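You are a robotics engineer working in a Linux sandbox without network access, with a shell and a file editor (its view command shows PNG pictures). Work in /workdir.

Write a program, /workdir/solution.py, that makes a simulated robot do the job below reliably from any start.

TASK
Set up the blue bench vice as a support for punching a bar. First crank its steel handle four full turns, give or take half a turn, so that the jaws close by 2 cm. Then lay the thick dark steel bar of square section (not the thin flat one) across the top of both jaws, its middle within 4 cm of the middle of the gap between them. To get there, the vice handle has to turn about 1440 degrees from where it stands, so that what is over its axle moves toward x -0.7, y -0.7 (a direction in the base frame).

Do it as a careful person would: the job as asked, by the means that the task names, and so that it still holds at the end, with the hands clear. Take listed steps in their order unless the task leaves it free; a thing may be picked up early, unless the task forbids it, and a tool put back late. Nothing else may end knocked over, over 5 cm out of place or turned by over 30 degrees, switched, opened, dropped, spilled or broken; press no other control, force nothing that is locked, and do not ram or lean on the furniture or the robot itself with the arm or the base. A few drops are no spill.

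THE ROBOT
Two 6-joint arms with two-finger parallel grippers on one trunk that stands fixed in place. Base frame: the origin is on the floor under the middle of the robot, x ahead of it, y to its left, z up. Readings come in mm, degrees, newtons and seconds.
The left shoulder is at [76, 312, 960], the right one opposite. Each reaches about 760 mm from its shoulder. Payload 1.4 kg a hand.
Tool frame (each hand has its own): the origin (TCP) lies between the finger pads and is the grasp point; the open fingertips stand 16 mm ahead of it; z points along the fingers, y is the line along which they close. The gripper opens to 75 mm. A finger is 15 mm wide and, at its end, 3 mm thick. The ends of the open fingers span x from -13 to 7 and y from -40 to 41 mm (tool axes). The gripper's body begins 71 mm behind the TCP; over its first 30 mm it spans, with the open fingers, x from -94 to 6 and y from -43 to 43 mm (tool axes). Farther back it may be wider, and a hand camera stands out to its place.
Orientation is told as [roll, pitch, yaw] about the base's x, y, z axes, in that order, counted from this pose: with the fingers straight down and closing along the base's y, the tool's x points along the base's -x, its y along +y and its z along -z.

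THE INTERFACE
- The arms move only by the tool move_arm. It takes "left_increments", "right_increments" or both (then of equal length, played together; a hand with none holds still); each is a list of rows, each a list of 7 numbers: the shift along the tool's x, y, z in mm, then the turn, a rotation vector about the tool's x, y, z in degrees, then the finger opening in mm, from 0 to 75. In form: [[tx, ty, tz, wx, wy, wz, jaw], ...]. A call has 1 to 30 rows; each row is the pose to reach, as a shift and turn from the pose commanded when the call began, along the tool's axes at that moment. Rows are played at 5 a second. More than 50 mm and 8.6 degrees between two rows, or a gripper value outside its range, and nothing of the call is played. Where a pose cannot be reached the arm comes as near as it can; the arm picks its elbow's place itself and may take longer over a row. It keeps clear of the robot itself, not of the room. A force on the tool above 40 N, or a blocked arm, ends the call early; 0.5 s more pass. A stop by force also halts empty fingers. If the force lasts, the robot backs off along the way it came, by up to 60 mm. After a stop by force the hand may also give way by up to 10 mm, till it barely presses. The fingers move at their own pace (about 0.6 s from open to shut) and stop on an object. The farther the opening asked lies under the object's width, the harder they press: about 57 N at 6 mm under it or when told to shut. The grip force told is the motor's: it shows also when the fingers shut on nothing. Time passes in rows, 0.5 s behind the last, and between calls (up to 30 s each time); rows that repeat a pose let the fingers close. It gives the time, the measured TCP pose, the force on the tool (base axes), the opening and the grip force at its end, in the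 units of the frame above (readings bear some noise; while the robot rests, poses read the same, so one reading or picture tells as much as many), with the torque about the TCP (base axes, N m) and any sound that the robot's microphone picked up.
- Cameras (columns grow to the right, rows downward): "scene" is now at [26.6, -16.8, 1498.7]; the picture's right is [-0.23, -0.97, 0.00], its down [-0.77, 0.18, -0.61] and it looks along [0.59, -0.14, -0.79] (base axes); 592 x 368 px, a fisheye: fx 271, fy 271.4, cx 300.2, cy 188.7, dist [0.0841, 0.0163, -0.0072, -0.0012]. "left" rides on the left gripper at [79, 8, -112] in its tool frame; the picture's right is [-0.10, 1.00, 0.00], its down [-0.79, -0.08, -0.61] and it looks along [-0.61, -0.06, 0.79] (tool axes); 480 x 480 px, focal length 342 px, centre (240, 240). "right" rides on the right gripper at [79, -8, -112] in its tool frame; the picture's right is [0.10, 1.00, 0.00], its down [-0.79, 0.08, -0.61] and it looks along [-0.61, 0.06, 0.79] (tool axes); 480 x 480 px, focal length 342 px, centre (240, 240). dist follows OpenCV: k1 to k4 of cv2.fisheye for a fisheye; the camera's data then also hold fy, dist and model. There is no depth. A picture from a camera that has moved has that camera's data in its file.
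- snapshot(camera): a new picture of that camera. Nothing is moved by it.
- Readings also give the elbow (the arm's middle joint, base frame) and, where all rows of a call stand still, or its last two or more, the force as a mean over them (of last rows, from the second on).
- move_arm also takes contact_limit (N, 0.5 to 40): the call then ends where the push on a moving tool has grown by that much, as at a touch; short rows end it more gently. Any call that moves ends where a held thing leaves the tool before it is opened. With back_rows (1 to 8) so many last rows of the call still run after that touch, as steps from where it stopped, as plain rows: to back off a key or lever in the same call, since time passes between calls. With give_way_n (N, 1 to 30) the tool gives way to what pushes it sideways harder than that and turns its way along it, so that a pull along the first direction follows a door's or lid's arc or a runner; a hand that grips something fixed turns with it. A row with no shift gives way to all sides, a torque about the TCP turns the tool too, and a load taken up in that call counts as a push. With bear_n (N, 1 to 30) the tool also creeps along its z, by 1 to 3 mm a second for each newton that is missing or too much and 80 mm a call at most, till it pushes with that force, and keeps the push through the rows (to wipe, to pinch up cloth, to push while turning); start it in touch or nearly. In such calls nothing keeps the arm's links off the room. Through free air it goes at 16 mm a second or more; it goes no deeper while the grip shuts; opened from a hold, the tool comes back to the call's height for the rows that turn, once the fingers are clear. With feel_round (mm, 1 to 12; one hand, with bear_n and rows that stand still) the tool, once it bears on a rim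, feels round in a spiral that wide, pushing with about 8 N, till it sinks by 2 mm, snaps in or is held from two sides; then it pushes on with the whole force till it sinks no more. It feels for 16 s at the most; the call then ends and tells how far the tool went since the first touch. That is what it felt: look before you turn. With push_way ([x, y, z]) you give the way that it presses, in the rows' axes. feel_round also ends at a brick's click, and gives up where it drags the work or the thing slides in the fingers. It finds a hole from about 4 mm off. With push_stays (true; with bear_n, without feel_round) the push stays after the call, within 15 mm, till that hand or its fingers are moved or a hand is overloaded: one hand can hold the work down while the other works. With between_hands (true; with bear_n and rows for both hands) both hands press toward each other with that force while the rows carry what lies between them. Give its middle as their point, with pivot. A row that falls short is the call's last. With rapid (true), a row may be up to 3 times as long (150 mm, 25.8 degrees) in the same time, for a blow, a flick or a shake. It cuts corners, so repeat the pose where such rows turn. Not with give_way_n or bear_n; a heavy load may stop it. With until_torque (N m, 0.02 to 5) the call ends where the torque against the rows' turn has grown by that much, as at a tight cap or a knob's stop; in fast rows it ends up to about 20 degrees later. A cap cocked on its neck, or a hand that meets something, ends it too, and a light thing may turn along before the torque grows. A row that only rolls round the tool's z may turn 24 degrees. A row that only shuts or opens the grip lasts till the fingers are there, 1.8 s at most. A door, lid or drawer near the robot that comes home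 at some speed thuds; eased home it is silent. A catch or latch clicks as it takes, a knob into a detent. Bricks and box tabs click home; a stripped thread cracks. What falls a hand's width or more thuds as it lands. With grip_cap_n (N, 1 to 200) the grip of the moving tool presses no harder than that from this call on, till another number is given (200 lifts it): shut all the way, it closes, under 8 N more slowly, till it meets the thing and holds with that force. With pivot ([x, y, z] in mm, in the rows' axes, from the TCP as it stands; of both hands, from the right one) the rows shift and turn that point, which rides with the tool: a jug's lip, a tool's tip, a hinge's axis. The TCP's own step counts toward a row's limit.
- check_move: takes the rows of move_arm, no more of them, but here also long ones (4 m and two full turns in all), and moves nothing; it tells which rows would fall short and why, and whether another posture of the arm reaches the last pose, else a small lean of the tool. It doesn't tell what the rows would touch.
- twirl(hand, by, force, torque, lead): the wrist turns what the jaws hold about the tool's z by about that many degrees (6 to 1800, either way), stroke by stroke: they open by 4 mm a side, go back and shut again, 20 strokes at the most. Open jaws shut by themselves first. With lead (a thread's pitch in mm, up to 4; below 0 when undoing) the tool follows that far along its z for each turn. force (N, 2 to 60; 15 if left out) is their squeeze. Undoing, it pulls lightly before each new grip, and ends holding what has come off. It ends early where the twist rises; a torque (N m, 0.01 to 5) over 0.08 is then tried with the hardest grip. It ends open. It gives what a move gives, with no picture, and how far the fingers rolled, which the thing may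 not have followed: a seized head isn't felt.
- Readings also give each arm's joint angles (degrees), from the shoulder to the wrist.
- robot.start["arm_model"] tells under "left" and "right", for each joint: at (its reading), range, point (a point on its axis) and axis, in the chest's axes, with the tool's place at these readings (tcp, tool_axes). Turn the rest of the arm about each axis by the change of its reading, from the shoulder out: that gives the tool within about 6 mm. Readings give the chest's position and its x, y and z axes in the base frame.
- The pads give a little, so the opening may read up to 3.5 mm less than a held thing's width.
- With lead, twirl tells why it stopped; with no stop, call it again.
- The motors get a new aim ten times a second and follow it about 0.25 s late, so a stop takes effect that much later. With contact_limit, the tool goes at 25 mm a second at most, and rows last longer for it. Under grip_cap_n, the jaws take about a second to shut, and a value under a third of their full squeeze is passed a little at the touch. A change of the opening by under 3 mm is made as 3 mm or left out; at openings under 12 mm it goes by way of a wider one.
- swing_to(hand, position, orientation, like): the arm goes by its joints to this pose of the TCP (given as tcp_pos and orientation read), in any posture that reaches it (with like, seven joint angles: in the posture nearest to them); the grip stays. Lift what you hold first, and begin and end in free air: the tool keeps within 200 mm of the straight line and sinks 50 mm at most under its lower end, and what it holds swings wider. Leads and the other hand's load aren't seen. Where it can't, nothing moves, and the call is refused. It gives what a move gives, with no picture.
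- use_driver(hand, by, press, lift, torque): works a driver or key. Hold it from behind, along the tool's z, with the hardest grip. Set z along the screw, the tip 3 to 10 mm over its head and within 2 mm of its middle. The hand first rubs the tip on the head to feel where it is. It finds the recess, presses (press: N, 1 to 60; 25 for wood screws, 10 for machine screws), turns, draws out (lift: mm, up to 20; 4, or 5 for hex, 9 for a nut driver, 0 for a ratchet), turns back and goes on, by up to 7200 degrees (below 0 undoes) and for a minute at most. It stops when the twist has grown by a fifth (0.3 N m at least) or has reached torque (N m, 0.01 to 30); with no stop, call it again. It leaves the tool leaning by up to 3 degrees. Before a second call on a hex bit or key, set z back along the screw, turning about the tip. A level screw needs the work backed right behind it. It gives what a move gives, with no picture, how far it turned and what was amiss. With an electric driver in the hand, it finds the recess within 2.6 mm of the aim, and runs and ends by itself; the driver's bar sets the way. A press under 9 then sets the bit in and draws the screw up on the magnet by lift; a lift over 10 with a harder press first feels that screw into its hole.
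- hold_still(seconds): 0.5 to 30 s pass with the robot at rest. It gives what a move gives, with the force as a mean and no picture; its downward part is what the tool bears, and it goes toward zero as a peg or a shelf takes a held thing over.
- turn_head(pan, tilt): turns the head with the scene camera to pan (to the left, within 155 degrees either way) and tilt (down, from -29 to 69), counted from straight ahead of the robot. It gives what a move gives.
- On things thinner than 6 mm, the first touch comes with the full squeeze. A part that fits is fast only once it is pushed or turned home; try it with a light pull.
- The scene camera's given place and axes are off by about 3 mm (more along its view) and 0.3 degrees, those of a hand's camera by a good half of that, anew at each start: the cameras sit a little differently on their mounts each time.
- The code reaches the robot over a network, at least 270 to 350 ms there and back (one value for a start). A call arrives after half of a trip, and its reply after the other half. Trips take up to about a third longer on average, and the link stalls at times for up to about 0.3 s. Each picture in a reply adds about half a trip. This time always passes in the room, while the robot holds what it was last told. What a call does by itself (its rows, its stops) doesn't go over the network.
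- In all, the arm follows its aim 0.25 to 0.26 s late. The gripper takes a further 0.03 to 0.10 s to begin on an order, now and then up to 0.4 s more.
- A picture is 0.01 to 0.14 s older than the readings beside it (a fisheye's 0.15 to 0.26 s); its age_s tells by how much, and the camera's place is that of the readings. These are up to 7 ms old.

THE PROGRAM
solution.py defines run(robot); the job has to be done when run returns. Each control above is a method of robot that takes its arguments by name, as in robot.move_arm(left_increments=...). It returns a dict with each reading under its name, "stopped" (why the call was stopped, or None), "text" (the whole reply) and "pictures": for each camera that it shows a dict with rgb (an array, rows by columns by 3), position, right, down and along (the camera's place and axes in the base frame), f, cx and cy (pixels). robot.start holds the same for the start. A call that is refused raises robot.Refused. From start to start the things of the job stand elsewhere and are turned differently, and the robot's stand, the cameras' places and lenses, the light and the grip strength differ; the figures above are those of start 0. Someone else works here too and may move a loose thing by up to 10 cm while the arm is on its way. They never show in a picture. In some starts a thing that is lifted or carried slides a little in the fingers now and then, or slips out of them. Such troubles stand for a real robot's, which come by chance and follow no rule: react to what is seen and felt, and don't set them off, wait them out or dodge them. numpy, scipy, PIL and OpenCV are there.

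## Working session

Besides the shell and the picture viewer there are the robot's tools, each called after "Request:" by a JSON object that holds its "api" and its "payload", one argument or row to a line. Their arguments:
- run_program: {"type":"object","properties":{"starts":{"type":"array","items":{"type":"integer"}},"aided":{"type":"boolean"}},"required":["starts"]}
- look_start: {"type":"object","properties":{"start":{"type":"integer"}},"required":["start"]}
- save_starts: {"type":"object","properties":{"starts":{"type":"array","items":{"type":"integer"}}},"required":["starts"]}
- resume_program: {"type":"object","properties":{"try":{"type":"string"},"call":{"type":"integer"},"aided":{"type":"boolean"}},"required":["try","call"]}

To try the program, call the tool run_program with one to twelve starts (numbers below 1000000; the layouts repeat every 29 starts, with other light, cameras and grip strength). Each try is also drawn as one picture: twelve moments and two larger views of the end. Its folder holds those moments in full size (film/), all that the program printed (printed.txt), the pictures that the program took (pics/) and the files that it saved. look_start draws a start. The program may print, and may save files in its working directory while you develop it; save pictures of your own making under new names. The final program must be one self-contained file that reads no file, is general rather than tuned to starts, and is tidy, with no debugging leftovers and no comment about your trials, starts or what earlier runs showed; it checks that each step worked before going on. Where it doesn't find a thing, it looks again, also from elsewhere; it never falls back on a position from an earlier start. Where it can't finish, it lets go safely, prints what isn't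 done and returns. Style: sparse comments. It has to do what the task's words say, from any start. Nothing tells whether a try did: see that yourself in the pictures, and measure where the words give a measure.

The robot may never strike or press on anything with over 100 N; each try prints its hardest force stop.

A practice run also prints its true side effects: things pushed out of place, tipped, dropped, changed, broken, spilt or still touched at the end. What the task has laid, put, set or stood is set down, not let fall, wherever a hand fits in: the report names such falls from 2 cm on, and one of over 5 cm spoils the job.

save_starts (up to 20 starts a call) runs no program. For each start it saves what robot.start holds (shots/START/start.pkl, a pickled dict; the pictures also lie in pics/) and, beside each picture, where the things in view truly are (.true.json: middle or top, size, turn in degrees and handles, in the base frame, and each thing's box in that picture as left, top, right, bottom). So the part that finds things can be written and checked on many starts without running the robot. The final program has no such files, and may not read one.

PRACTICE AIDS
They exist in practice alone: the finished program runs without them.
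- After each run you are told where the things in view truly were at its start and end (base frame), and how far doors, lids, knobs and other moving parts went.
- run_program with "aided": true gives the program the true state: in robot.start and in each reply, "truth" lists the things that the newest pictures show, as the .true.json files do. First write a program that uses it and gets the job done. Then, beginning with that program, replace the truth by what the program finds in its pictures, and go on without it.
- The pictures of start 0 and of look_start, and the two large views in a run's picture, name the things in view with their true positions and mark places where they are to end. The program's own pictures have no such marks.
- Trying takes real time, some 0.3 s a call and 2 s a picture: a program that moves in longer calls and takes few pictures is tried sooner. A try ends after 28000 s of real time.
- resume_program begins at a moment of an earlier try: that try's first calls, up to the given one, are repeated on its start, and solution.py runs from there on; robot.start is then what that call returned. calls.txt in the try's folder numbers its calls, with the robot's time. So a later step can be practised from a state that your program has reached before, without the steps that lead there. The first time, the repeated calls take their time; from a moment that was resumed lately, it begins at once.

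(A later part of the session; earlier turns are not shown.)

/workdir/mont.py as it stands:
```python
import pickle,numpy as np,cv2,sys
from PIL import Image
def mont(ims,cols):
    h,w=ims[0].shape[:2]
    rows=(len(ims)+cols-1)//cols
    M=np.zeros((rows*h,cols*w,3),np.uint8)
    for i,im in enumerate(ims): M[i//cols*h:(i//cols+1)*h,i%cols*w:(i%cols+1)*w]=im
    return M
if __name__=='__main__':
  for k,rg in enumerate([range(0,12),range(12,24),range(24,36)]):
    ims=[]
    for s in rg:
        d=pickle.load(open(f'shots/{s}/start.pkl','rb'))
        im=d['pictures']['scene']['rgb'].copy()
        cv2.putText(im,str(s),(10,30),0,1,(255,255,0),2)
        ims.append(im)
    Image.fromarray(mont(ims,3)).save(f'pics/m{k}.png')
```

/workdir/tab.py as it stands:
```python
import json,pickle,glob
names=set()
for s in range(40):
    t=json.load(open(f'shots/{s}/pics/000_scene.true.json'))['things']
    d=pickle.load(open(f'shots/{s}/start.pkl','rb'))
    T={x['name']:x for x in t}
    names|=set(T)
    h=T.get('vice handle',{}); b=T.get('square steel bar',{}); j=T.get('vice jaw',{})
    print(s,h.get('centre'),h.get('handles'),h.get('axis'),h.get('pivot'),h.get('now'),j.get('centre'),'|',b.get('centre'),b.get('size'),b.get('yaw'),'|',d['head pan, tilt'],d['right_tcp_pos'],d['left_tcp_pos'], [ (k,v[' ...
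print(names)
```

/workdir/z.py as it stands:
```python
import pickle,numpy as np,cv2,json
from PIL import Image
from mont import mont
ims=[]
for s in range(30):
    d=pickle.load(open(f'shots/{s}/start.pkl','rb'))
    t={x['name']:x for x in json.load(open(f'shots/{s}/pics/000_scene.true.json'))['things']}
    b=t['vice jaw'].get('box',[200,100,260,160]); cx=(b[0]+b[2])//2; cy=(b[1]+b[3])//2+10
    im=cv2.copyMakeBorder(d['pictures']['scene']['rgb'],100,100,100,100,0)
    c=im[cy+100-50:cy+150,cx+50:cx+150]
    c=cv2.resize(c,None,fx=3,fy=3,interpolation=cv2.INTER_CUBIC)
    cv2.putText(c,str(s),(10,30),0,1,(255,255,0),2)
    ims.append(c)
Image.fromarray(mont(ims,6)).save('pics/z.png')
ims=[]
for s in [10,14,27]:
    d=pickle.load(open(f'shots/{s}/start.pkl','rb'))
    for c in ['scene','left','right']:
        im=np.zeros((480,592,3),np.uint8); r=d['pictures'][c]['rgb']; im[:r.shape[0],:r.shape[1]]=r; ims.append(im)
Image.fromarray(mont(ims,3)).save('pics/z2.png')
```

View /workdir/pics/z.png

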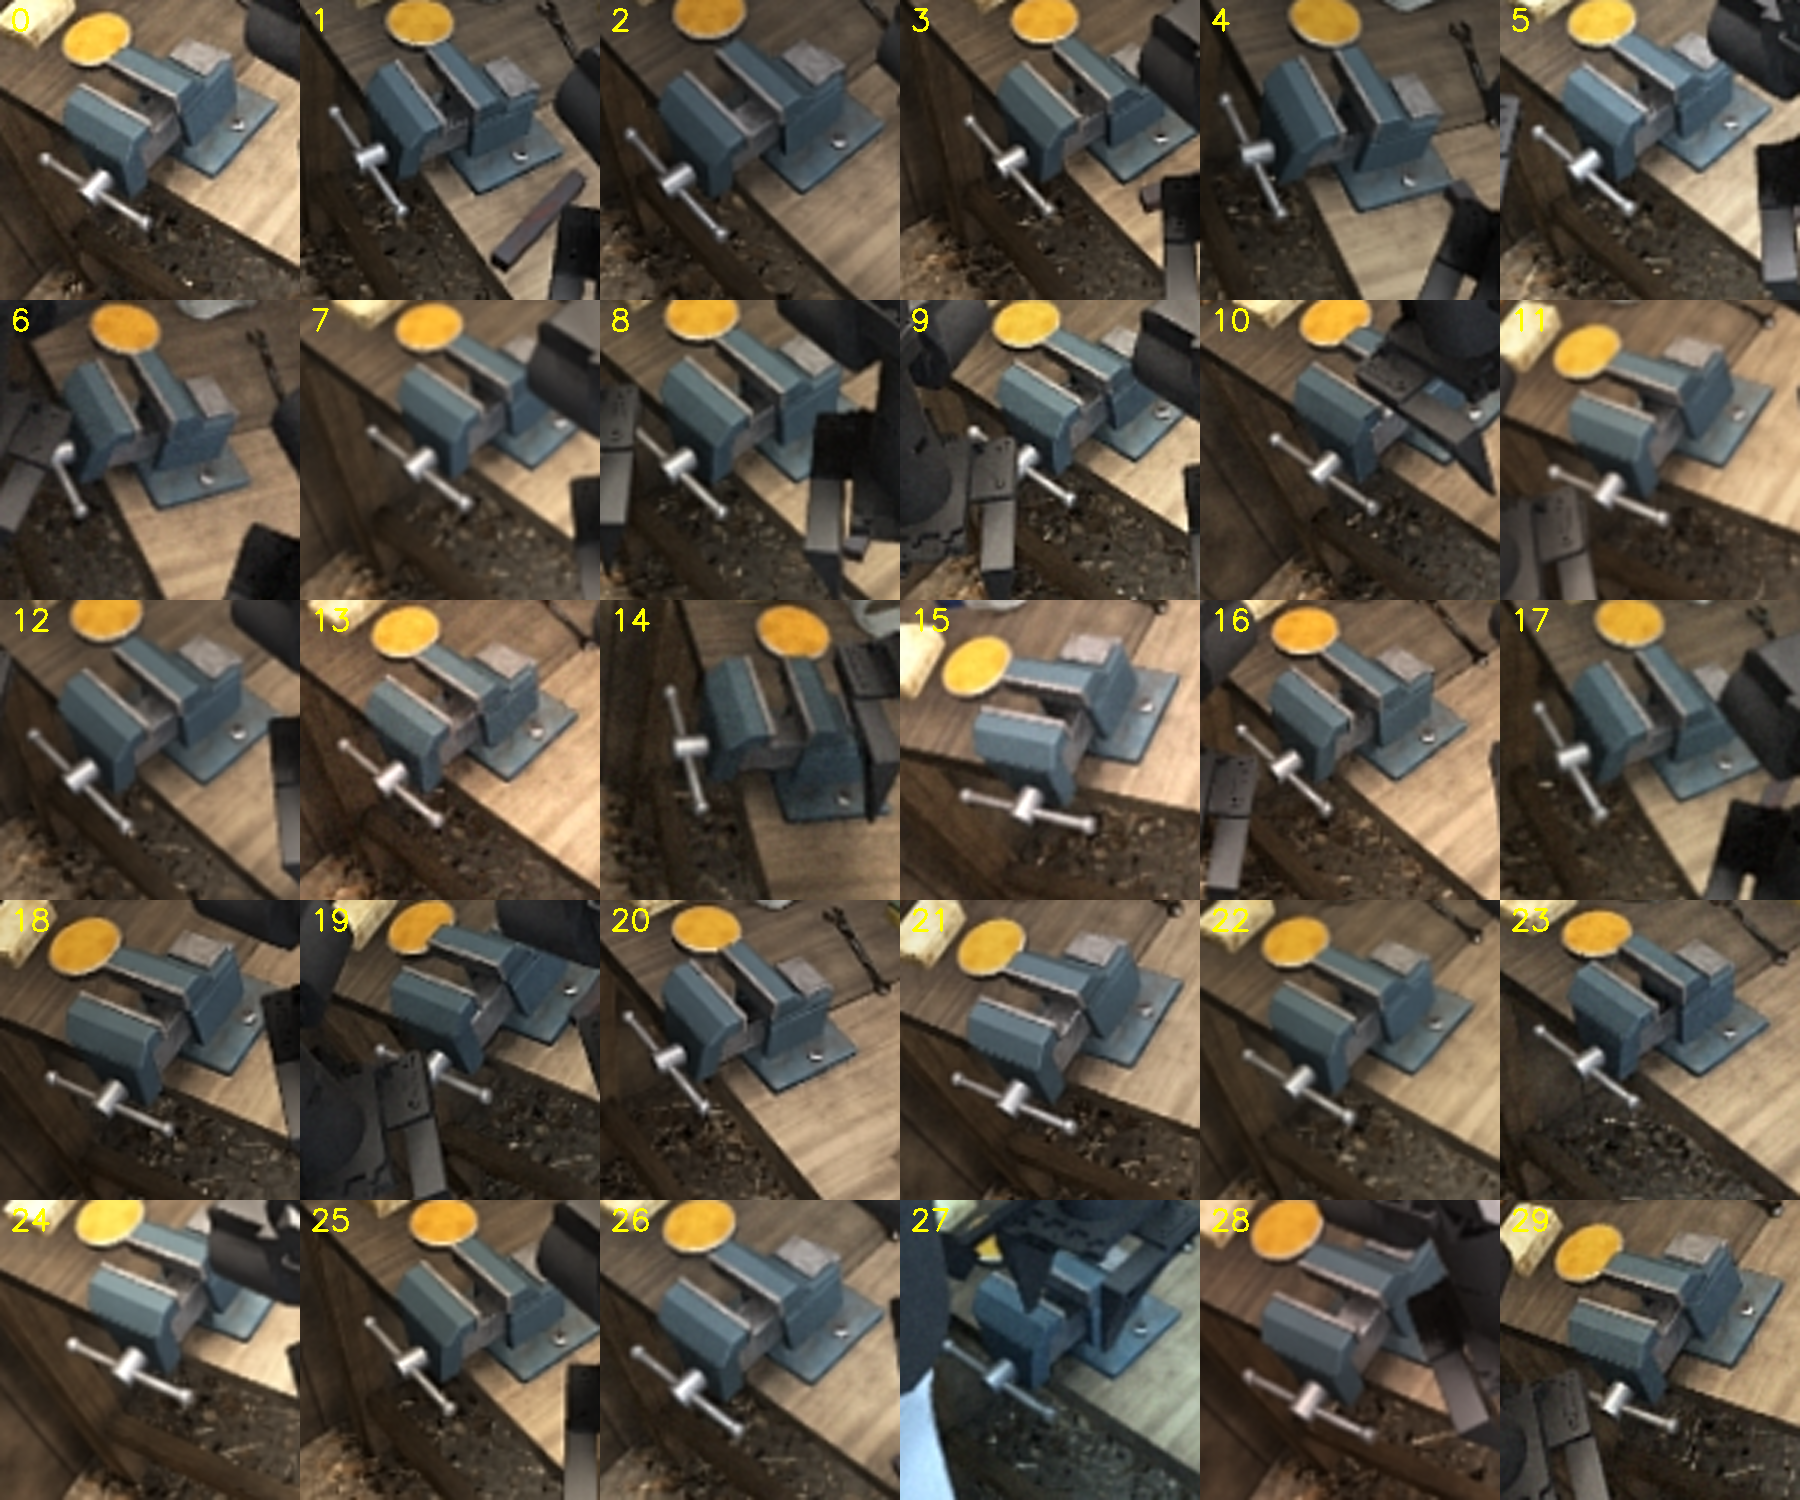

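View /workdir/pics/z2.png

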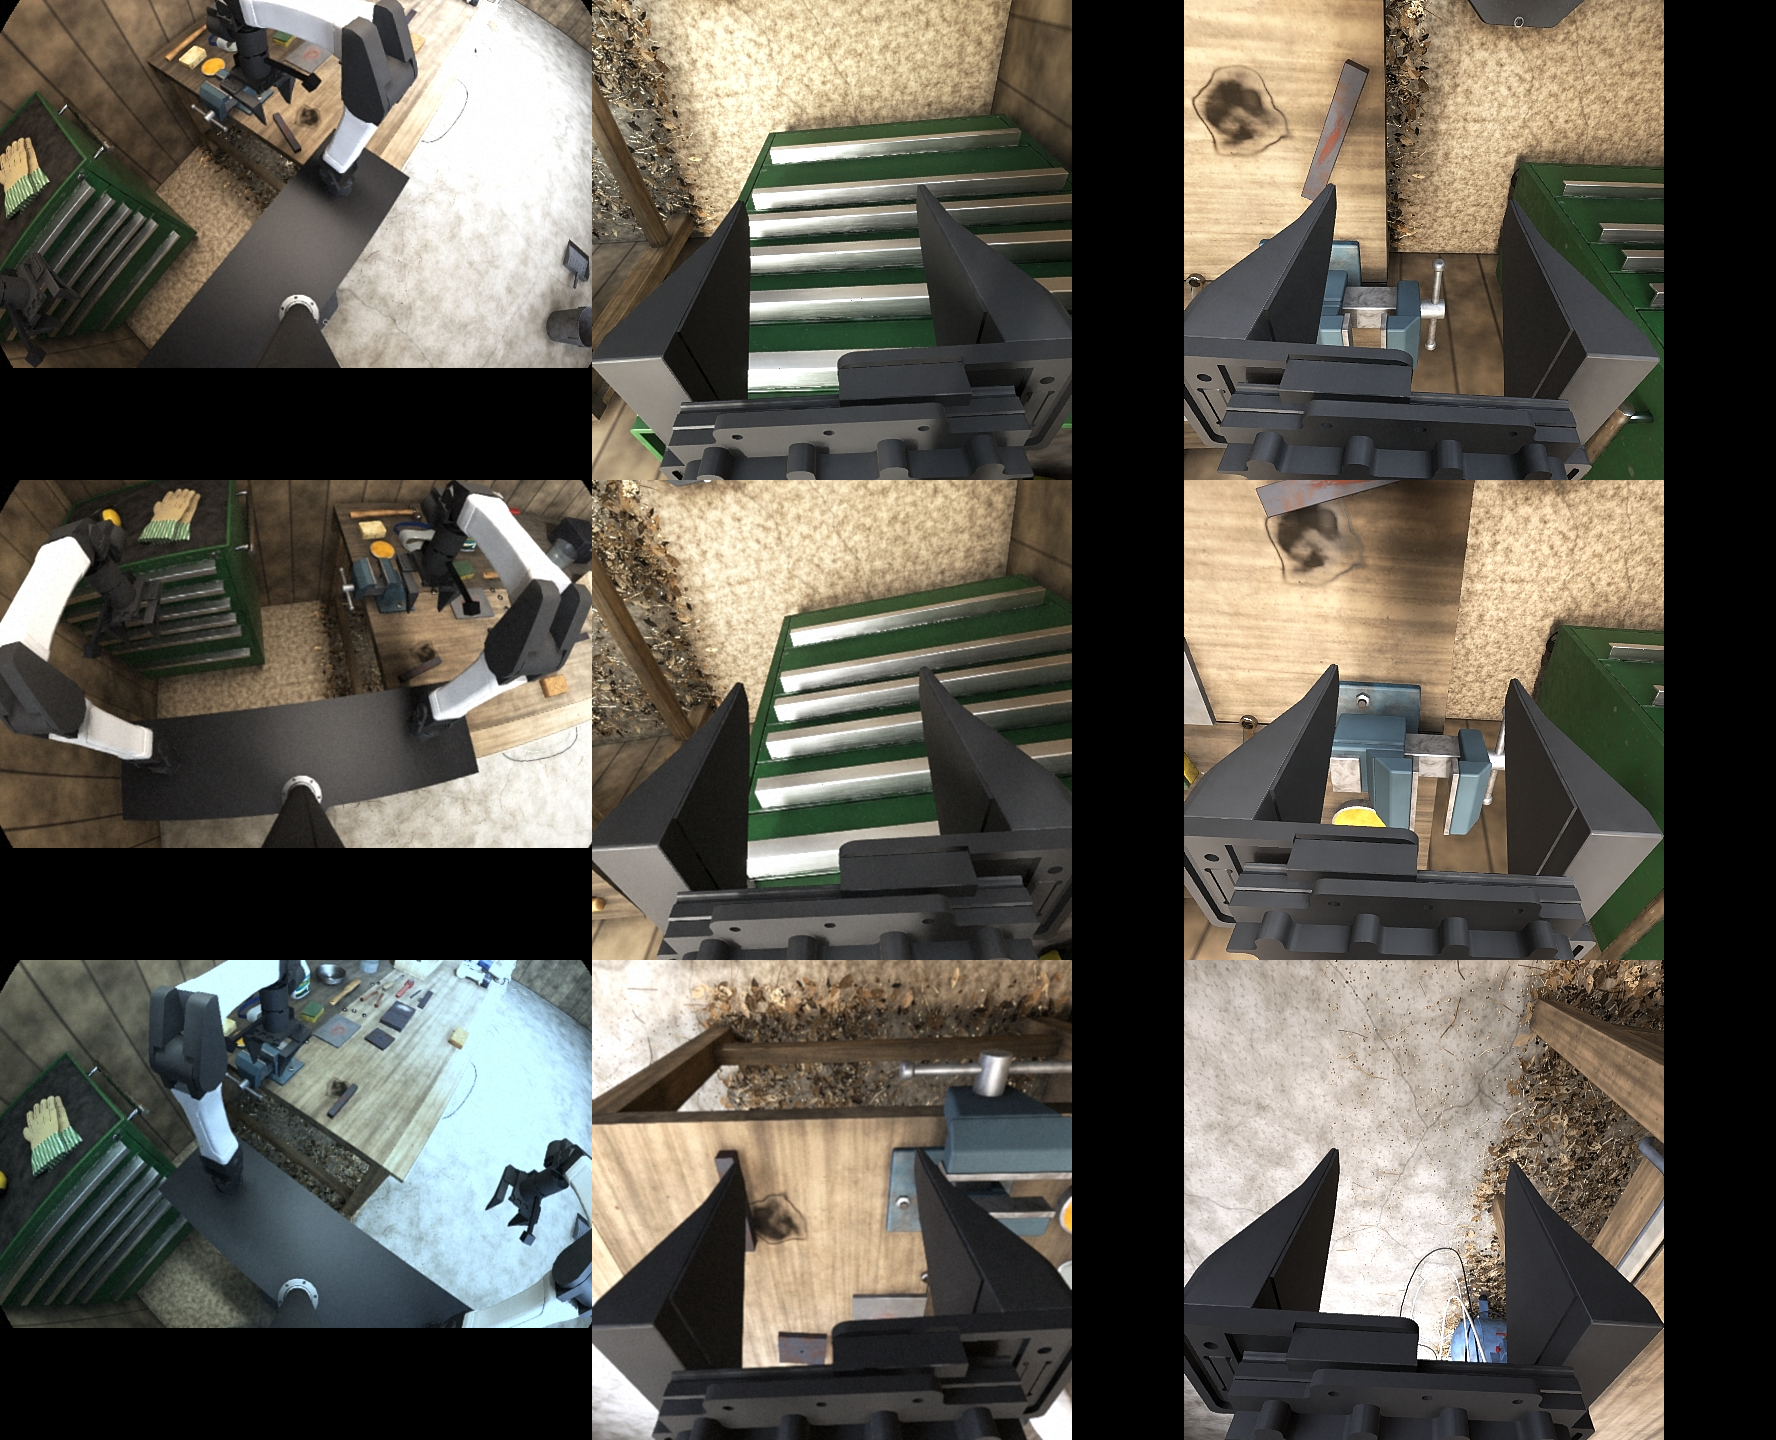

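```bash
mkdir -p /workdir/dev && cd /workdir && mv tab.py mont.py z.py dev/ && cat > dev/kin.py <<'E'
import numpy as np
from scipy.spatial.transform import Rotation as Rot

DOWN = np.diag([-1.0, 1.0, -1.0])
UP = np.array([0.0, 0.0, 1.0])

def unit(v):
    v = np.asarray(v, float)
    return v / np.linalg.norm(v)

def rot(axis, deg):
    x, y, z = axis
    K = np.array([[0, -z, y], [z, 0, -x], [-y, x, 0]])
    a = np.radians(deg)
    return np.eye(3) + np.sin(a) * K + (1 - np.cos(a)) * K @ K

def rotvec(R):
    return Rot.from_matrix(R).as_rotvec(degrees=True)

def from_rpy(rpy):
    return Rot.from_euler("xyz", rpy, degrees=True).as_matrix() @ DOWN

def to_rpy(R):
    return Rot.from_matrix(R @ DOWN).as_euler("xyz", degrees=True)

class Kinematics:
    def __init__(self, start, side):
        m = start["arm_model"][side]
        chest, axes = np.array(start["chest position"]), np.array(start["chest axes"])
        self.at = np.array(m["at"])
        self.lo, self.hi = np.array(m["range"]).T
        self.free = [i for i in range(len(self.at)) if self.hi[i] > self.lo[i]]
        self.point = chest + np.array(m["point"]) @ axes
        self.axis = np.array(m["axis"]) @ axes
        for i in self.free:
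            self.axis[i] = unit(self.axis[i])
        self.tcp = chest + np.array(m["tcp"]) @ axes
        self.R = Rot.from_matrix((np.array(m["tool_axes"]) @ axes).T).as_matrix()

    def forward(self, q):
        R, t = np.eye(3), np.zeros(3)
        points, axes = [], []
        for i in self.free:
            points.append(R @ self.point[i] + t)
            axes.append(R @ self.axis[i])
            Q = rot(self.axis[i], q[i] - self.at[i])
            t = t + R @ (self.point[i] - Q @ self.point[i])
            R = R @ Q
        return R @ self.tcp + t, R @ self.R, np.array(points), np.array(axes)

    def inverse(self, p, R, q):
        q = np.array(q, float)
        for _ in range(60):
            p1, R1, points, axes = self.forward(q)
            e = np.r_[p - p1, 200 * np.radians(rotvec(R @ R1.T))]
            if np.abs(e).max() < 0.3:
                return q
            J = np.c_[np.cross(axes, p1 - points), 200 * axes].T
            dq = np.degrees(np.linalg.solve(J.T @ J + 50 * np.eye(6), J.T @ e))
            q[self.free] += dq * min(1, 25 / np.abs(dq).max())
            q = np.clip(q, self.lo, self.hi)
        return None

    def margin(self, q):
        return np.minimum(q - self.lo, self.hi - q)[self.free].min()
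E
cat > dev/reach.py <<'E'
import pickle,json,sys
from kin import *
np.set_printoptions(precision=0,suppress=True,linewidth=200)
def toolR(a,pitch,yaw,roll):
    # z along a, pitched down, x down
    z=np.array(a); x=-UP; R=np.c_[x,np.cross(z,x),z]
    R=rot(UP,yaw)@rot(np.cross(UP,a),pitch)@R
    return R@rot(UP,roll)
for s in [0,2,23,19,15,10,14,27]:
    d=pickle.load(open(f'../shots/{s}/start.pkl','rb'))
    T={x['name']:x for x in json.load(open(f'../shots/{s}/pics/000_scene.true.json'))['things']}
    h=T['vice handle']; a=unit(h['axis']); c=np.array(h['centre']); l=np.cross(UP,a)
    print('start',s,c,a)
    for side in ['left','right']:
        K=Kinematics(d,side)
        for pitch in [0,20,40]:
          for roll in [0,90,-90]:
            R=toolR(a,pitch,0,roll)
            qs=[]
            q=K.at.copy(); q[4]=0;q[6]=0
            for ph in range(0,360,45):
                p=c+55*(np.cos(np.radians(ph))*l+np.sin(np.radians(ph))*UP)
                q1=K.inverse(p,R,q)
                if q1 is None: break
                q=q1; qs.append(q)
            if len(qs)==8:
                qs=np.array(qs); print('  ',side,pitch,roll,'margin',round(min(K.margin(q) for q in qs)),qs.min(0),qs.max(0))
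E
cd dev; python3 reach.py
```

```text
start 0 [550. 172. 810.] [ 1. -1.  0.]
   left 20 0 margin 28 [ -1.  31.   0. 110. -60.  47. -20.] [ 11.  53.   0. 131. -34.  58. -13.]
   left 20 90 margin 10 [   1.   35.    0.  121.  -75.   50. -108.] [  16.   60.    0.  138.  -50.   63. -101.]
   left 20 -90 margin 28 [ -7.  41.   0. 101. -60.  43.  67.] [  4.  63.   0. 125. -35.  52.  73.]
   left 40 0 margin 57 [  2.  29.   0.  95. -20.  59. -31.] [ 14.  47.   0. 116.   4.  67. -21.]
   left 40 -90 margin 53 [ -4.  34.   0.  90. -22.  55.  54.] [  7.  54.   0. 116.   4.  62.  63.]
start 2 [479. 172. 810.] [ 1. -1.  0.]
   left 20 0 margin 14 [ -2.  21.   0. 130. -74.  47. -20.] [ 13.  49.   0. 148. -44.  61. -12.]
   left 20 -90 margin 13 [ -8.  33.   0. 122. -75.  41.  66.] [  5.  59.   0. 142. -45.  53.  74.]
   left 40 0 margin 40 [  3.  17.   0. 116. -31.  59. -30.] [ 17.  37.   0. 135.  -4.  69. -19.]
   left 40 -90 margin 40 [ -5.  23.   0. 113. -34.  54.  53.] [  8.  45.   0. 135.  -5.  63.  64.]
start 23 [620. 101. 810.] [ 1. -1.  0.]
   left 0 0 margin 5 [  5.  54.   0.  90. -83.  50.   0.] [ 17.  75.   0. 111. -67.  62.   0.]
   left 0 -90 margin 7 [  1.  65.   0.  73. -81.  46.  90.] [ 12.  86.   0. 100. -65.  57.  90.]
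   left 20 0 margin 41 [  7.  44.   0.  86. -47.  55. -15.] [ 18.  62.   0. 107. -26.  65. -10.]
   left 20 90 margin 15 [  10.   45.    0.   98.  -59.   57. -103.] [ 23.  66.   0. 115. -40.  69. -98.]
   left 20 -90 margin 40 [  2.  51.   0.  78. -48.  50.  72.] [ 12.  71.   0. 102. -27.  59.  78.]
   left 40 0 margin 56 [ 10.  45.   0.  64.  -8.  64. -24.] [ 20.  62.   0.  89.  15.  71. -16.]
   left 40 90 margin 5 [  12.   40.    0.   86.  -22.   65. -113.] [  24.   57.    0.  104.   -1.   74. -104.]
   left 40 -90 margin 49 [  4.  48.   0.  62. -11.  60.  61.] [14. 68.  0. 91. 13. 67. 69.]
start 19 [585. 207. 810.] [ 1. -1.  0.]
   left 20 0 margin 36 [ -6.  35.   0.  98. -52.  43. -23.] [  5.  56.   0. 122. -26.  53. -16.]
   left 20 90 margin 7 [  -3.   38.    0.  111.  -67.   45. -111.] [   9.   61.    0.  131.  -42.   56. -104.]
   left 20 -90 margin 37 [-10.  45.   0.  87. -51.  39.  64.] [ -1.  66.   0. 115. -25.  47.  70.]
   left 40 0 margin 54 [ -2.  34.   0.  81. -13.  56. -34.] [  8.  53.   0. 108.  12.  63. -25.]
   left 40 -90 margin 51 [ -8.  40.   0.  74. -13.  53.  50.] [  1.  61.   0. 106.  14.  58.  59.]
start 15 [549. 101. 810.] [ 1. -1.  0.]
   left 20 0 margin 28 [  8.  33.   0. 110. -60.  56. -14.] [ 22.  54.   0. 126. -38.  68.  -8.]
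   left 20 90 margin 15 [  12.   37.    0.  118.  -73.   59. -103.] [ 27.  61.   0. 132. -52.  73. -96.]
   left 20 -90 margin 26 [  2.  42.   0. 103. -62.  50.  73.] [ 15.  63.   0. 122. -40.  62.  79.]
   left 40 0 margin 63 [ 11.  32.   0.  93. -20.  65. -23.] [ 24.  49.   0. 111.   2.  74. -14.]
   left 40 90 margin 7 [  14.   30.    0.  110.  -34.   67. -111.] [  29.   49.    0.  123.  -12.   77. -101.]
   left 40 -90 margin 47 [  5.  36.   0.  92. -24.  60.  61.] [ 17.  54.   0. 113.  -1.  69.  71.]
start 10 [ 510. -267.  810.] [ 0. -1.  0.]
start 14 [ 510. -217.  810.] [ 0. -1.  0.]
   left 0 90 margin 16 [ 37.  72.   0.  33. -69.  37. -90.] [ 45. 102.   0.  82. -42.  45. -90.]
   left 20 90 margin 4 [  38.   60.    0.   38.  -32.   42. -114.] [  46.   86.    0.   84.   -2.   49. -108.]
start 27 [317. 510. 810.] [1. 0. 0.]
   left 20 0 margin 5 [-66.   6.   0. 145. -83.  31. -38.] [-53.  44.   0. 169. -33.  41. -25.]
   left 20 -90 margin 14 [-72.  22.   0. 133. -74.  27.  44.] [-63.  54.   0. 159. -30.  33.  56.]
   left 40 0 margin 17 [-59.  -3.   0. 134. -35.  49. -47.] [-44.  27.   0. 158.   2.  58. -32.]
   left 40 -90 margin 22 [-67.   9.   0. 127. -32.  45.  33.] [-57.  38.   0. 153.   4.  50.  45.]
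```

```bash
cd /workdir/dev && cat > armlib.py <<'E'

class Arm:
    def __init__(self, robot, side):
        self.robot, self.side = robot, side
        self.kin = Kinematics(robot.start, side)
        self.jaw = 75.0
        self.note(robot.start)

    def note(self, r):
        s = self.side
        self.last = r
        self.p = np.array(r[s + "_tcp_pos"], float)
        self.R = from_rpy(r[s + "_orientation"])
        self.q = np.array(r[s + "_joint angles"], float)
        self.force = np.array(r[s + "_force"], float)
        self.opening = r[s + "_opening"]
        return r

    def play(self, poses, **kw):
        rows = [[*(self.R.T @ (p - self.p)), *rotvec(self.R.T @ R), self.jaw] for p, R in poses]
        rows = [[float(v) for v in row] for row in rows]
        return self.note(self.robot.move_arm(**{self.side + "_increments": rows}, **kw))

    def line(self, p, R=None, step=35, **kw):
        R = self.R if R is None else R
        while True:
            w = rotvec(R @ self.R.T)
            n = int(max(np.linalg.norm(p - self.p) / step, np.linalg.norm(w) / 7)) + 1
            poses = [(self.p + (p - self.p) * k / n, Rot.from_rotvec(w * k / n, degrees=True).as_matrix() @ self.R) for k in range(1, min(n, 30) + 1)]
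            r = self.play(poses, **kw)
            if n <= 30 or r["stopped"]:
                return r

    def joints(self, q):
        for _ in range(3):
            n = 1
            p0, R0 = self.kin.forward(self.q)[:2]
            while True:
                path = [self.kin.forward(self.q + (q - self.q) * k / n)[:2] for k in range(n + 1)]
                if all(np.linalg.norm(a[0] - b[0]) < 40 and np.linalg.norm(rotvec(a[1].T @ b[1])) < 7.5 for a, b in zip(path, path[1:])):
                    break
                n += 1
            r = self.play([(p - p0 + self.p, R @ R0.T @ self.R) for p, R in path[1:31]])
            if n <= 30 or r["stopped"]:
                return r

    def grip(self, jaw, **kw):
        self.jaw = jaw
        return self.play([(self.p, self.R)], **kw)
E
cat > exp1.py <<'E'

import pickle, time
np.set_printoptions(precision=1, suppress=True, linewidth=200)
def toolR(a,pitch,yaw,roll):
    z=np.array(a); x=-UP; R=np.c_[x,np.cross(z,x),z]
    R=rot(UP,yaw)@rot(np.cross(UP,a),pitch)@R
    return R@rot(UP,roll)
def run(robot):
    T={x['name']:x for x in robot.start['truth']}
    h=T['vice handle']; a=unit(h['axis']); c=np.array(h['centre']); l=np.cross(UP,a)
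    L,R=Arm(robot,'left'),Arm(robot,'right')
    log=[]
    def snap(cam,tag):
        r=robot.snapshot(camera=cam); log.append((tag,cam,r)); return r
    def go(A,p,Rm,tag):
        q=A.kin.inverse(p,Rm,A.q)
        if q is None: print(tag,'no ik'); return False
        r=A.joints(q)
        print(tag,'err',A.p-p,rotvec(A.R@Rm.T),A.q,A.force,r['stopped'],list(r['pictures']))
        return True
    def view(A,target,dist,Rm,tag):
        along=Rm@unit([-0.61,0,0.79]); d=Rm@unit([-0.79,0,-0.61])
        cam=target-dist*unit(along-0.15*d)
        p=cam-Rm@np.array([79,0,-112.])
        if p[2]<900 and (p-c)@a>-50: print(tag,'low',p); return
        if go(A,p,Rm,tag): snap(A.side,tag)
    r=robot.turn_head(pan=10,tilt=50); print(r['text'], list(r['pictures']))
    go(R,np.array([250,-400,1010.]),DOWN,'park'); 
    r=snap('scene','s0'); print(r['text'])
    mid=c+80*a+20*UP
    for k,(yaw,pitch) in enumerate([(45,0),(45,25),(10,0),(80,0),(80,20),(45,-20)]):
        Rm=rot(UP,yaw)@rot([0,1,0],pitch)@DOWN
        view(R,mid,270,Rm,'r%d'%k)
    go(R,np.array([250,-400,1050.]),DOWN,'park')
    go(L,np.array([330,330,1010.]),DOWN,'pre')
    for k,(yaw,pitch) in enumerate([(-45,0),(-45,25),(-10,0),(-45,-25)]):
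        Rm=rot(UP,yaw)@rot([0,1,0],pitch)@DOWN
        view(L,mid-20*a,270,Rm,'l%d'%k)
    go(L,c-120*a+80*UP,toolR(a,40,0,0),'front')
    for k,(p,y,ro) in enumerate([(40,0,0),(30,0,-90),(20,0,90),(20,0,0)]):
        if go(L,c-70*a,toolR(a,p,y,ro),'f%d'%k):
            snap('left','f%d'%k)
    L.grip(0); snap('left','shut'); snap('scene','shut')
    Rm=rot(UP,45)@rot([0,1,0],10)@DOWN
    view(R,c-90*a,280,Rm,'fingers')
    go(L,c-70*a,toolR(a,20,0,-90),'ff'); snap('right','fingers2')
    pickle.dump(log,open('log.pkl','wb'))
E
cat kin.py armlib.py exp1.py > ../solution.py
```

```text
(no output)
```

Request:
{"api": "run_program", "payload": {
  "starts": [0],
  "aided": true
}}

```text
start 0: the program ran to its end; ended at 34 s after 20 calls; force stops 0; side effects: none; picture: runs/004_start0/film.png
truly, at the start (base frame, mm): vice handle middle [550.0, 172.0, 810.0], turned to -0.0 degrees (shut 0.0, open 2448.0); square steel bar middle [507.0, -153.0, 771.0], turned 62.0 degrees; vice jaw middle [610.0, 111.0, 825.0], slid to -0.0 (shut 0.0, open 34.0); work gloves middle [375.0, 729.0, 973.0], turned 35.0 degrees; top tool cabinet drawer middle [219.0, 784.0, 872.0], slid to 0.0 (shut 0.0, open 375.0); second tool cabinet drawer middle [219.0, 784.0, 779.0], slid to 0.0 (shut 0.0, open 375.0); third tool cabinet drawer middle [219.0, 784.0, 685.0], slid to 0.0 (shut 0.0, open 375.0)
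truly, at the end (base frame, mm): vice handle middle [550.0, 172.0, 810.0], turned to -0.0 degrees (shut 0.0, open 2448.0); square steel bar middle [507.0, -153.0, 771.0], turned 62.0 degrees; vice jaw middle [610.0, 111.0, 825.0], slid to -0.0 (shut 0.0, open 34.0); open tin of paste wax middle [813.0, 177.0, 769.0], turned -45.0 degrees; foam waxing pad middle [884.0, 262.0, 776.0]; spanner middle [841.0, -21.0, 764.0], turned 30.0 degrees
truly, parts that move: vice handle turns from 0 (shut) to 2448 (open) degrees: -0 at the start, -0 to -0 on the way, -0 at the end; vice jaw slides from 0 (shut) to 34 (open) mm: -0 at the start, -0 to -0 on the way, -0 at the end; top tool cabinet drawer slides from 0 (shut) to 375 (open) mm: 0 at the start, 0 to 0 on the way, 0 at the end; second tool cabinet drawer slides from 0 (shut) to 375 (open) mm: 0 at the start, 0 to 0 on the way, 0 at the end; third tool cabinet drawer slides from 0 (shut) to 375 (open) mm: 0 at the start, 0 to 0 on the way, 0 at the end
time: 1.5
left_tcp_pos: [249.9, 479.8, 1007.2]
left_orientation: [0.7, 0.0, 0.2]
left_force: [-0.2, -0.4, -0.7]
left_ft_torque: [-0.01, -0.03, 0.02]
left_opening: 75.0
left_grasp_force: 0.1
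left_joint angles: [-37.2, 4.8, 0.0, 93.3, 81.4, 90.6, -37.0]
left_elbow: [93.9, 325.9, 1223.1]
right_tcp_pos: [257.5, -88.8, 1009.5]
right_orientation: [0.3, -0.1, 0.2]
right_force: [0.8, 0.3, -0.7]
right_ft_torque: [-0.01, 0.01, 0.0]
right_opening: 75.0
right_grasp_force: 0.0
right_joint angles: [41.1, 10.8, 0.0, 86.0, 83.0, 89.8, 40.8]
right_elbow: [111.9, -254.1, 1219.0]
chest position: [0.1, 0.0, 960.1]
chest axes: [[1.0, 0.0, 0.0], [0.0, 1.0, 0.0], [0.0, 0.0, 1.0]]
head pan, tilt: [10.0, 50.1] []
park err [1.  0.6 0.4] [-0.3  0.5  0. ] [-22.7  -3.1   0.  100.8  82.7  90.5 -22.7] [ 4.  -0.6  1.7] None []
taken
r0 no ik
r1 no ik
r2 no ik
r3 no ik
r4 no ik
r5 no ik
park no ik
pre err [-1.8 -1.  -1.4] [-0.1 -0.2 -0.3] [-5.3  9.2  0.  88.1 82.5 89.9 -5.6] [-6.   0.4 -4.2] None []
l0 no ik
l1 no ik
l2 no ik
l3 err [-1.5  5.3  2.2] [0.2 0.6 1. ] [  9.6  34.3   0.   73.4  51.9  76.3 -31.9] [-4.   0.9 -0.8] None []
front err [ 3.3 -2.5 -5.5] [ 0.1  0.5 -0.4] [ -4.2  13.4   0.  121.9   7.5  54.4 -37.1] [ 6.5  0.2 -0.6] None []
f0 err [-2.8  1.2  3.4] [-0.2 -0.3 -0.4] [  1.   28.4   0.  121.9 -11.2  57.4 -32. ] [-1.5  0.5 -0.1] None []
f1 err [ 4.9 -2.1  2.3] [ 0.5 -1.1  0.1] [ -7.9  40.4   0.  122.1 -29.8  46.6  56.4] [ 0.8 -0.1  0.7] None []
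f2 err [-0.4  2.1 -0.2] [-1.   0.4  0.4] [  -0.6   43.9    0.   143.2  -70.1   47.8 -107.9] [1.2 0.4 3.8] None []
f3 err [-4.3 -2.2 -8.1] [ 0.7  0.6 -0.2] [ -3.1  36.6   0.  134.6 -51.3  45.7 -21.9] [-0.4 -1.8 -3.7] None []
fingers no ik
ff err [ 1.6 -1.   6.3] [ 0.1 -0.8 -0.2] [ -9.7  45.6   0.  125.8 -49.9  39.7  63.9] [-4.2 -1.   5.1] None []
```

```bash
cd /workdir; ls runs/004_start0 runs/004_start0/pics; cat runs/004_start0/calls.txt | cut -c1-150 | head -30; cat > dev/showlog.py <<'E'
import pickle,sys,numpy as np,cv2
from PIL import Image
from mont import mont
log=pickle.load(open(sys.argv[1],'rb'))
ims=[]
for tag,cam,r in log:
    im=np.zeros((480,480,3),np.uint8); x=r['pictures'][cam]['rgb'][:, -536:][:, :480] if cam=='scene' else r['pictures'][cam]['rgb']; im[:x.shape[0],:x.shape[1]]=x
    cv2.putText(im,tag,(10,30),0,0.8,(255,255,0),2); ims.append(im)
if len(sys.argv)>2: ims=ims[int(sys.argv[2]):int(sys.argv[3])]
Image.fromarray(mont(ims,4 if len(ims)>6 else 3)).save('/workdir/pics/log.png')
E
python3 dev/showlog.py runs/004_start0/log.pkl
```

```text
runs/004_start0:
calls.txt
film
film.png
log.pkl
pics
printed.txt
solution.py

runs/004_start0/pics:
000_left.json
000_left.png
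000_right.json
000_right.png
000_scene.json
000_scene.png
003_scene.json
003_scene.png
006_left.json
006_left.png
010_left.json
010_left.png
013_left.json
013_left.png
016_left.json
016_left.png
018_left.json
018_left.png
021_left.json
021_left.png
022_scene.json
022_scene.png
024_right.json
024_right.png
1 1.5 s turn_head
2 4.3 s move_arm
3 4.7 s snapshot
4 6.8 s move_arm
5 9.2 s move_arm
6 9.6 s snapshot
7 11.5 s move_arm
8 12.9 s move_arm
9 13.3 s snapshot
10 16.9 s move_arm
11 17.3 s snapshot
12 23.1 s move_arm
13 23.4 s snapshot
14 26.9 s move_arm
15 27.2 s snapshot
16 28.9 s move_arm
17 29.2 s snapshot
18 29.8 s snapshot
19 33.4 s move_arm
20 33.7 s snapshot
```

View /workdir/pics/log.png

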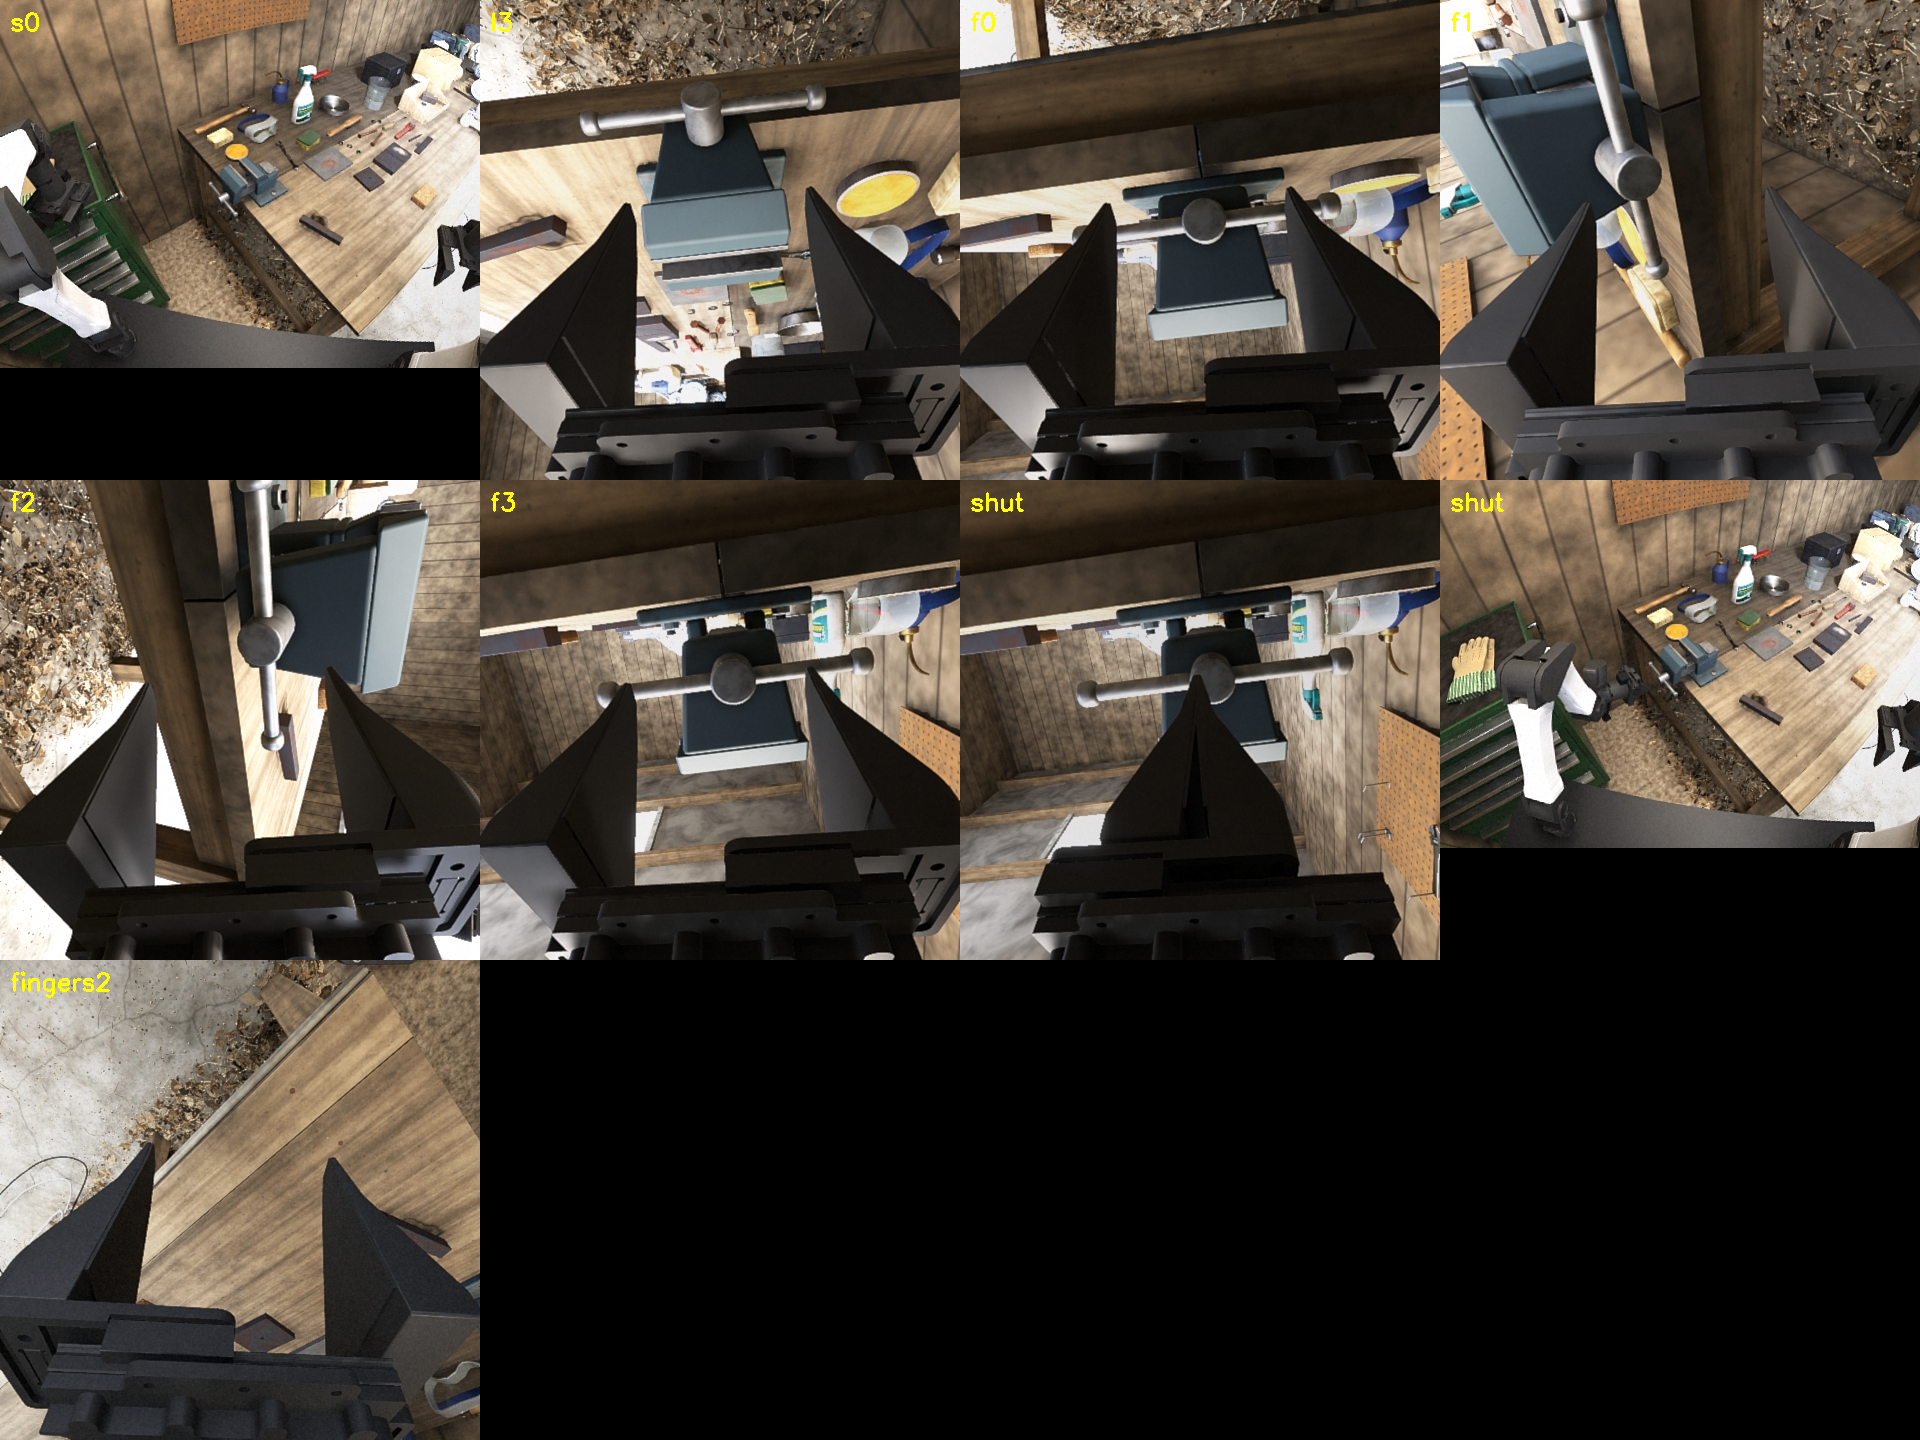

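```bash
cd /workdir/dev && cat > exp2.py <<'E'

import pickle, time
np.set_printoptions(precision=1, suppress=True, linewidth=200)
def toolR(a,pitch,yaw,roll):
    z=np.array(a); x=-UP; R=np.c_[x,np.cross(z,x),z]
    R=rot(UP,yaw)@rot(np.cross(UP,a),pitch)@R
    return R@rot(UP,roll)
def run(robot):
    T={x['name']:x for x in robot.start['truth']}
    h=T['vice handle']; a=unit(h['axis']); c=np.array(h['centre']); l=np.cross(UP,a)
    L,R=Arm(robot,'left'),Arm(robot,'right')
    log=[]
    def snap(cam,tag):
        r=robot.snapshot(camera=cam); log.append((tag,cam,r)); return r
    def go(A,p,Rm,tag):
        q=A.kin.inverse(p,Rm,A.q)
        if q is None: print(tag,'no ik'); return False
        r=A.joints(q)
        print(tag,'err',A.p-p,rotvec(A.R@Rm.T),A.q,A.force,r['stopped'],list(r['pictures']))
        return True
    def view(A,target,dist,Rm,tag,zmin=905):
        along=Rm@unit([-0.61,0,0.79]); d=Rm@unit([-0.79,0,-0.61])
        cam=target-dist*unit(along-0.15*d)
        p=cam-Rm@np.array([79,0,-112.])
        if p[2]<zmin and (p-c)@a>-50: print(tag,'low',p); return
        if go(A,p,Rm,tag): snap(A.side,tag)
    mid=c+90*a+30*UP
    go(R,np.array([400,-50,1000.]),DOWN,'pre')
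    for k,(yaw,pitch,dist) in enumerate([(45,0,240),(45,15,230),(10,0,250),(70,0,250),(45,-20,300),(45,30,220)]):
        Rm=rot(UP,yaw)@rot([0,1,0],pitch)@DOWN
        view(R,mid,dist,Rm,'r%d'%k)
    go(R,np.array([400,-50,1000.]),DOWN,'pre')
    go(R,np.array([420,-90,830.]),rot(UP,45)@rot([0,1,0],-35)@DOWN,'side'); snap('right','side')
    go(R,np.array([300,-200,980.]),DOWN,'park')
    go(L,np.array([330,330,1010.]),DOWN,'pre')
    for k,(yaw,pitch) in enumerate([(-45,0),(-45,15),(-10,0)]):
        Rm=rot(UP,yaw)@rot([0,1,0],pitch)@DOWN
        view(L,mid-20*a,240,Rm,'l%d'%k)
    go(L,c-120*a+80*UP,toolR(a,40,0,0),'front')
    go(L,c-70*a,toolR(a,30,0,0),'front')
    L.grip(0); 
    Rm=rot(UP,45)@rot([0,1,0],-45)@DOWN
    view(R,c-100*a+10*UP,290,Rm,'fingers')
    go(L,c-70*a,toolR(a,30,0,-90),'ff'); snap('right','fingers2')
    pickle.dump(log,open('log.pkl','wb'))
E
cat kin.py armlib.py exp2.py > ../solution.py
```

```text
(no output)
```

Request:
{"api": "run_program", "payload": {
  "starts": [0],
  "aided": true
}}

```text
start 0: the program ran to its end; ended at 21 s after 11 calls; force stops 0; side effects: none; picture: runs/005_start0/film.png
truly, at the start (base frame, mm): vice handle middle [550.0, 172.0, 810.0], turned to -0.0 degrees (shut 0.0, open 2448.0); square steel bar middle [507.0, -153.0, 771.0], turned 62.0 degrees; vice jaw middle [610.0, 111.0, 825.0], slid to -0.0 (shut 0.0, open 34.0); work gloves middle [375.0, 729.0, 973.0], turned 35.0 degrees; top tool cabinet drawer middle [219.0, 784.0, 872.0], slid to 0.0 (shut 0.0, open 375.0); second tool cabinet drawer middle [219.0, 784.0, 779.0], slid to 0.0 (shut 0.0, open 375.0); third tool cabinet drawer middle [219.0, 784.0, 685.0], slid to 0.0 (shut 0.0, open 375.0)
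truly, at the end (base frame, mm): vice handle middle [550.0, 172.0, 810.0], turned to -0.0 degrees (shut 0.0, open 2448.0); vice jaw middle [610.0, 111.0, 825.0], slid to -0.0 (shut 0.0, open 34.0); open tin of paste wax middle [813.0, 177.0, 769.0], turned -45.0 degrees; foam waxing pad middle [884.0, 262.0, 776.0]; spanner middle [841.0, -21.0, 764.0], turned 30.0 degrees
truly, parts that move: vice handle turns from 0 (shut) to 2448 (open) degrees: -0 at the start, -0 to -0 on the way, -0 at the end; vice jaw slides from 0 (shut) to 34 (open) mm: -0 at the start, -0 to -0 on the way, -0 at the end; top tool cabinet drawer slides from 0 (shut) to 375 (open) mm: 0 at the start, 0 to 0 on the way, 0 at the end; second tool cabinet drawer slides from 0 (shut) to 375 (open) mm: 0 at the start, 0 to 0 on the way, 0 at the end; third tool cabinet drawer slides from 0 (shut) to 375 (open) mm: 0 at the start, 0 to 0 on the way, 0 at the end
pre no ik
r0 no ik
r1 no ik
r2 no ik
r3 no ik
r4 no ik
r5 no ik
pre no ik
side err [1.7 2.3 4.6] [ 0.4 -0.5 -0.3] [ 28.   21.2   0.  119.    5.4  80.4 -13.7] [0.2 1.1 2.5] None []
park err [-1.9 -1.4 -7.3] [-0.4  1.5  0.7] [19.3  7.2  0.  98.8 75.5 89.9 18.6] [-1.7 -0.3 -3.3] None []
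pre err [-0.9  1.2 -1.2] [-0.2 -0.6 -0.3] [-5.8  9.1  0.  88.  82.3 89.7 -6.1] [-4.2 -0.2 -1.6] None []
l0 no ik
l1 no ik
l2 no ik
front err [0.8 3.1 2.9] [0.3 0.2 1.1] [ -4.7  11.4   0.  122.3   8.4  55.2 -36.4] [-0.4  1.3  1.7] None []
front err [-0.1 -0.1 -1.3] [ 0.2 -0.  -0.4] [ -1.3  31.    0.  128.5 -29.4  51.1 -28.1] [-0.9  1.5  3.9] None []
fingers err [ 5.2 -3.5  6.9] [ 0.1 -0.7 -0.6] [55.5 34.9  0.  90.7  9.5 98.3  7.6] [-5.3 -7.3 -0.6] None []
ff err [-3.6 -4.9 -1.4] [ 0.1  0.3 -0.5] [ -7.8  40.3   0.  123.1 -29.   46.1  56. ] [-2.4 -1.6  0.2] None []
```

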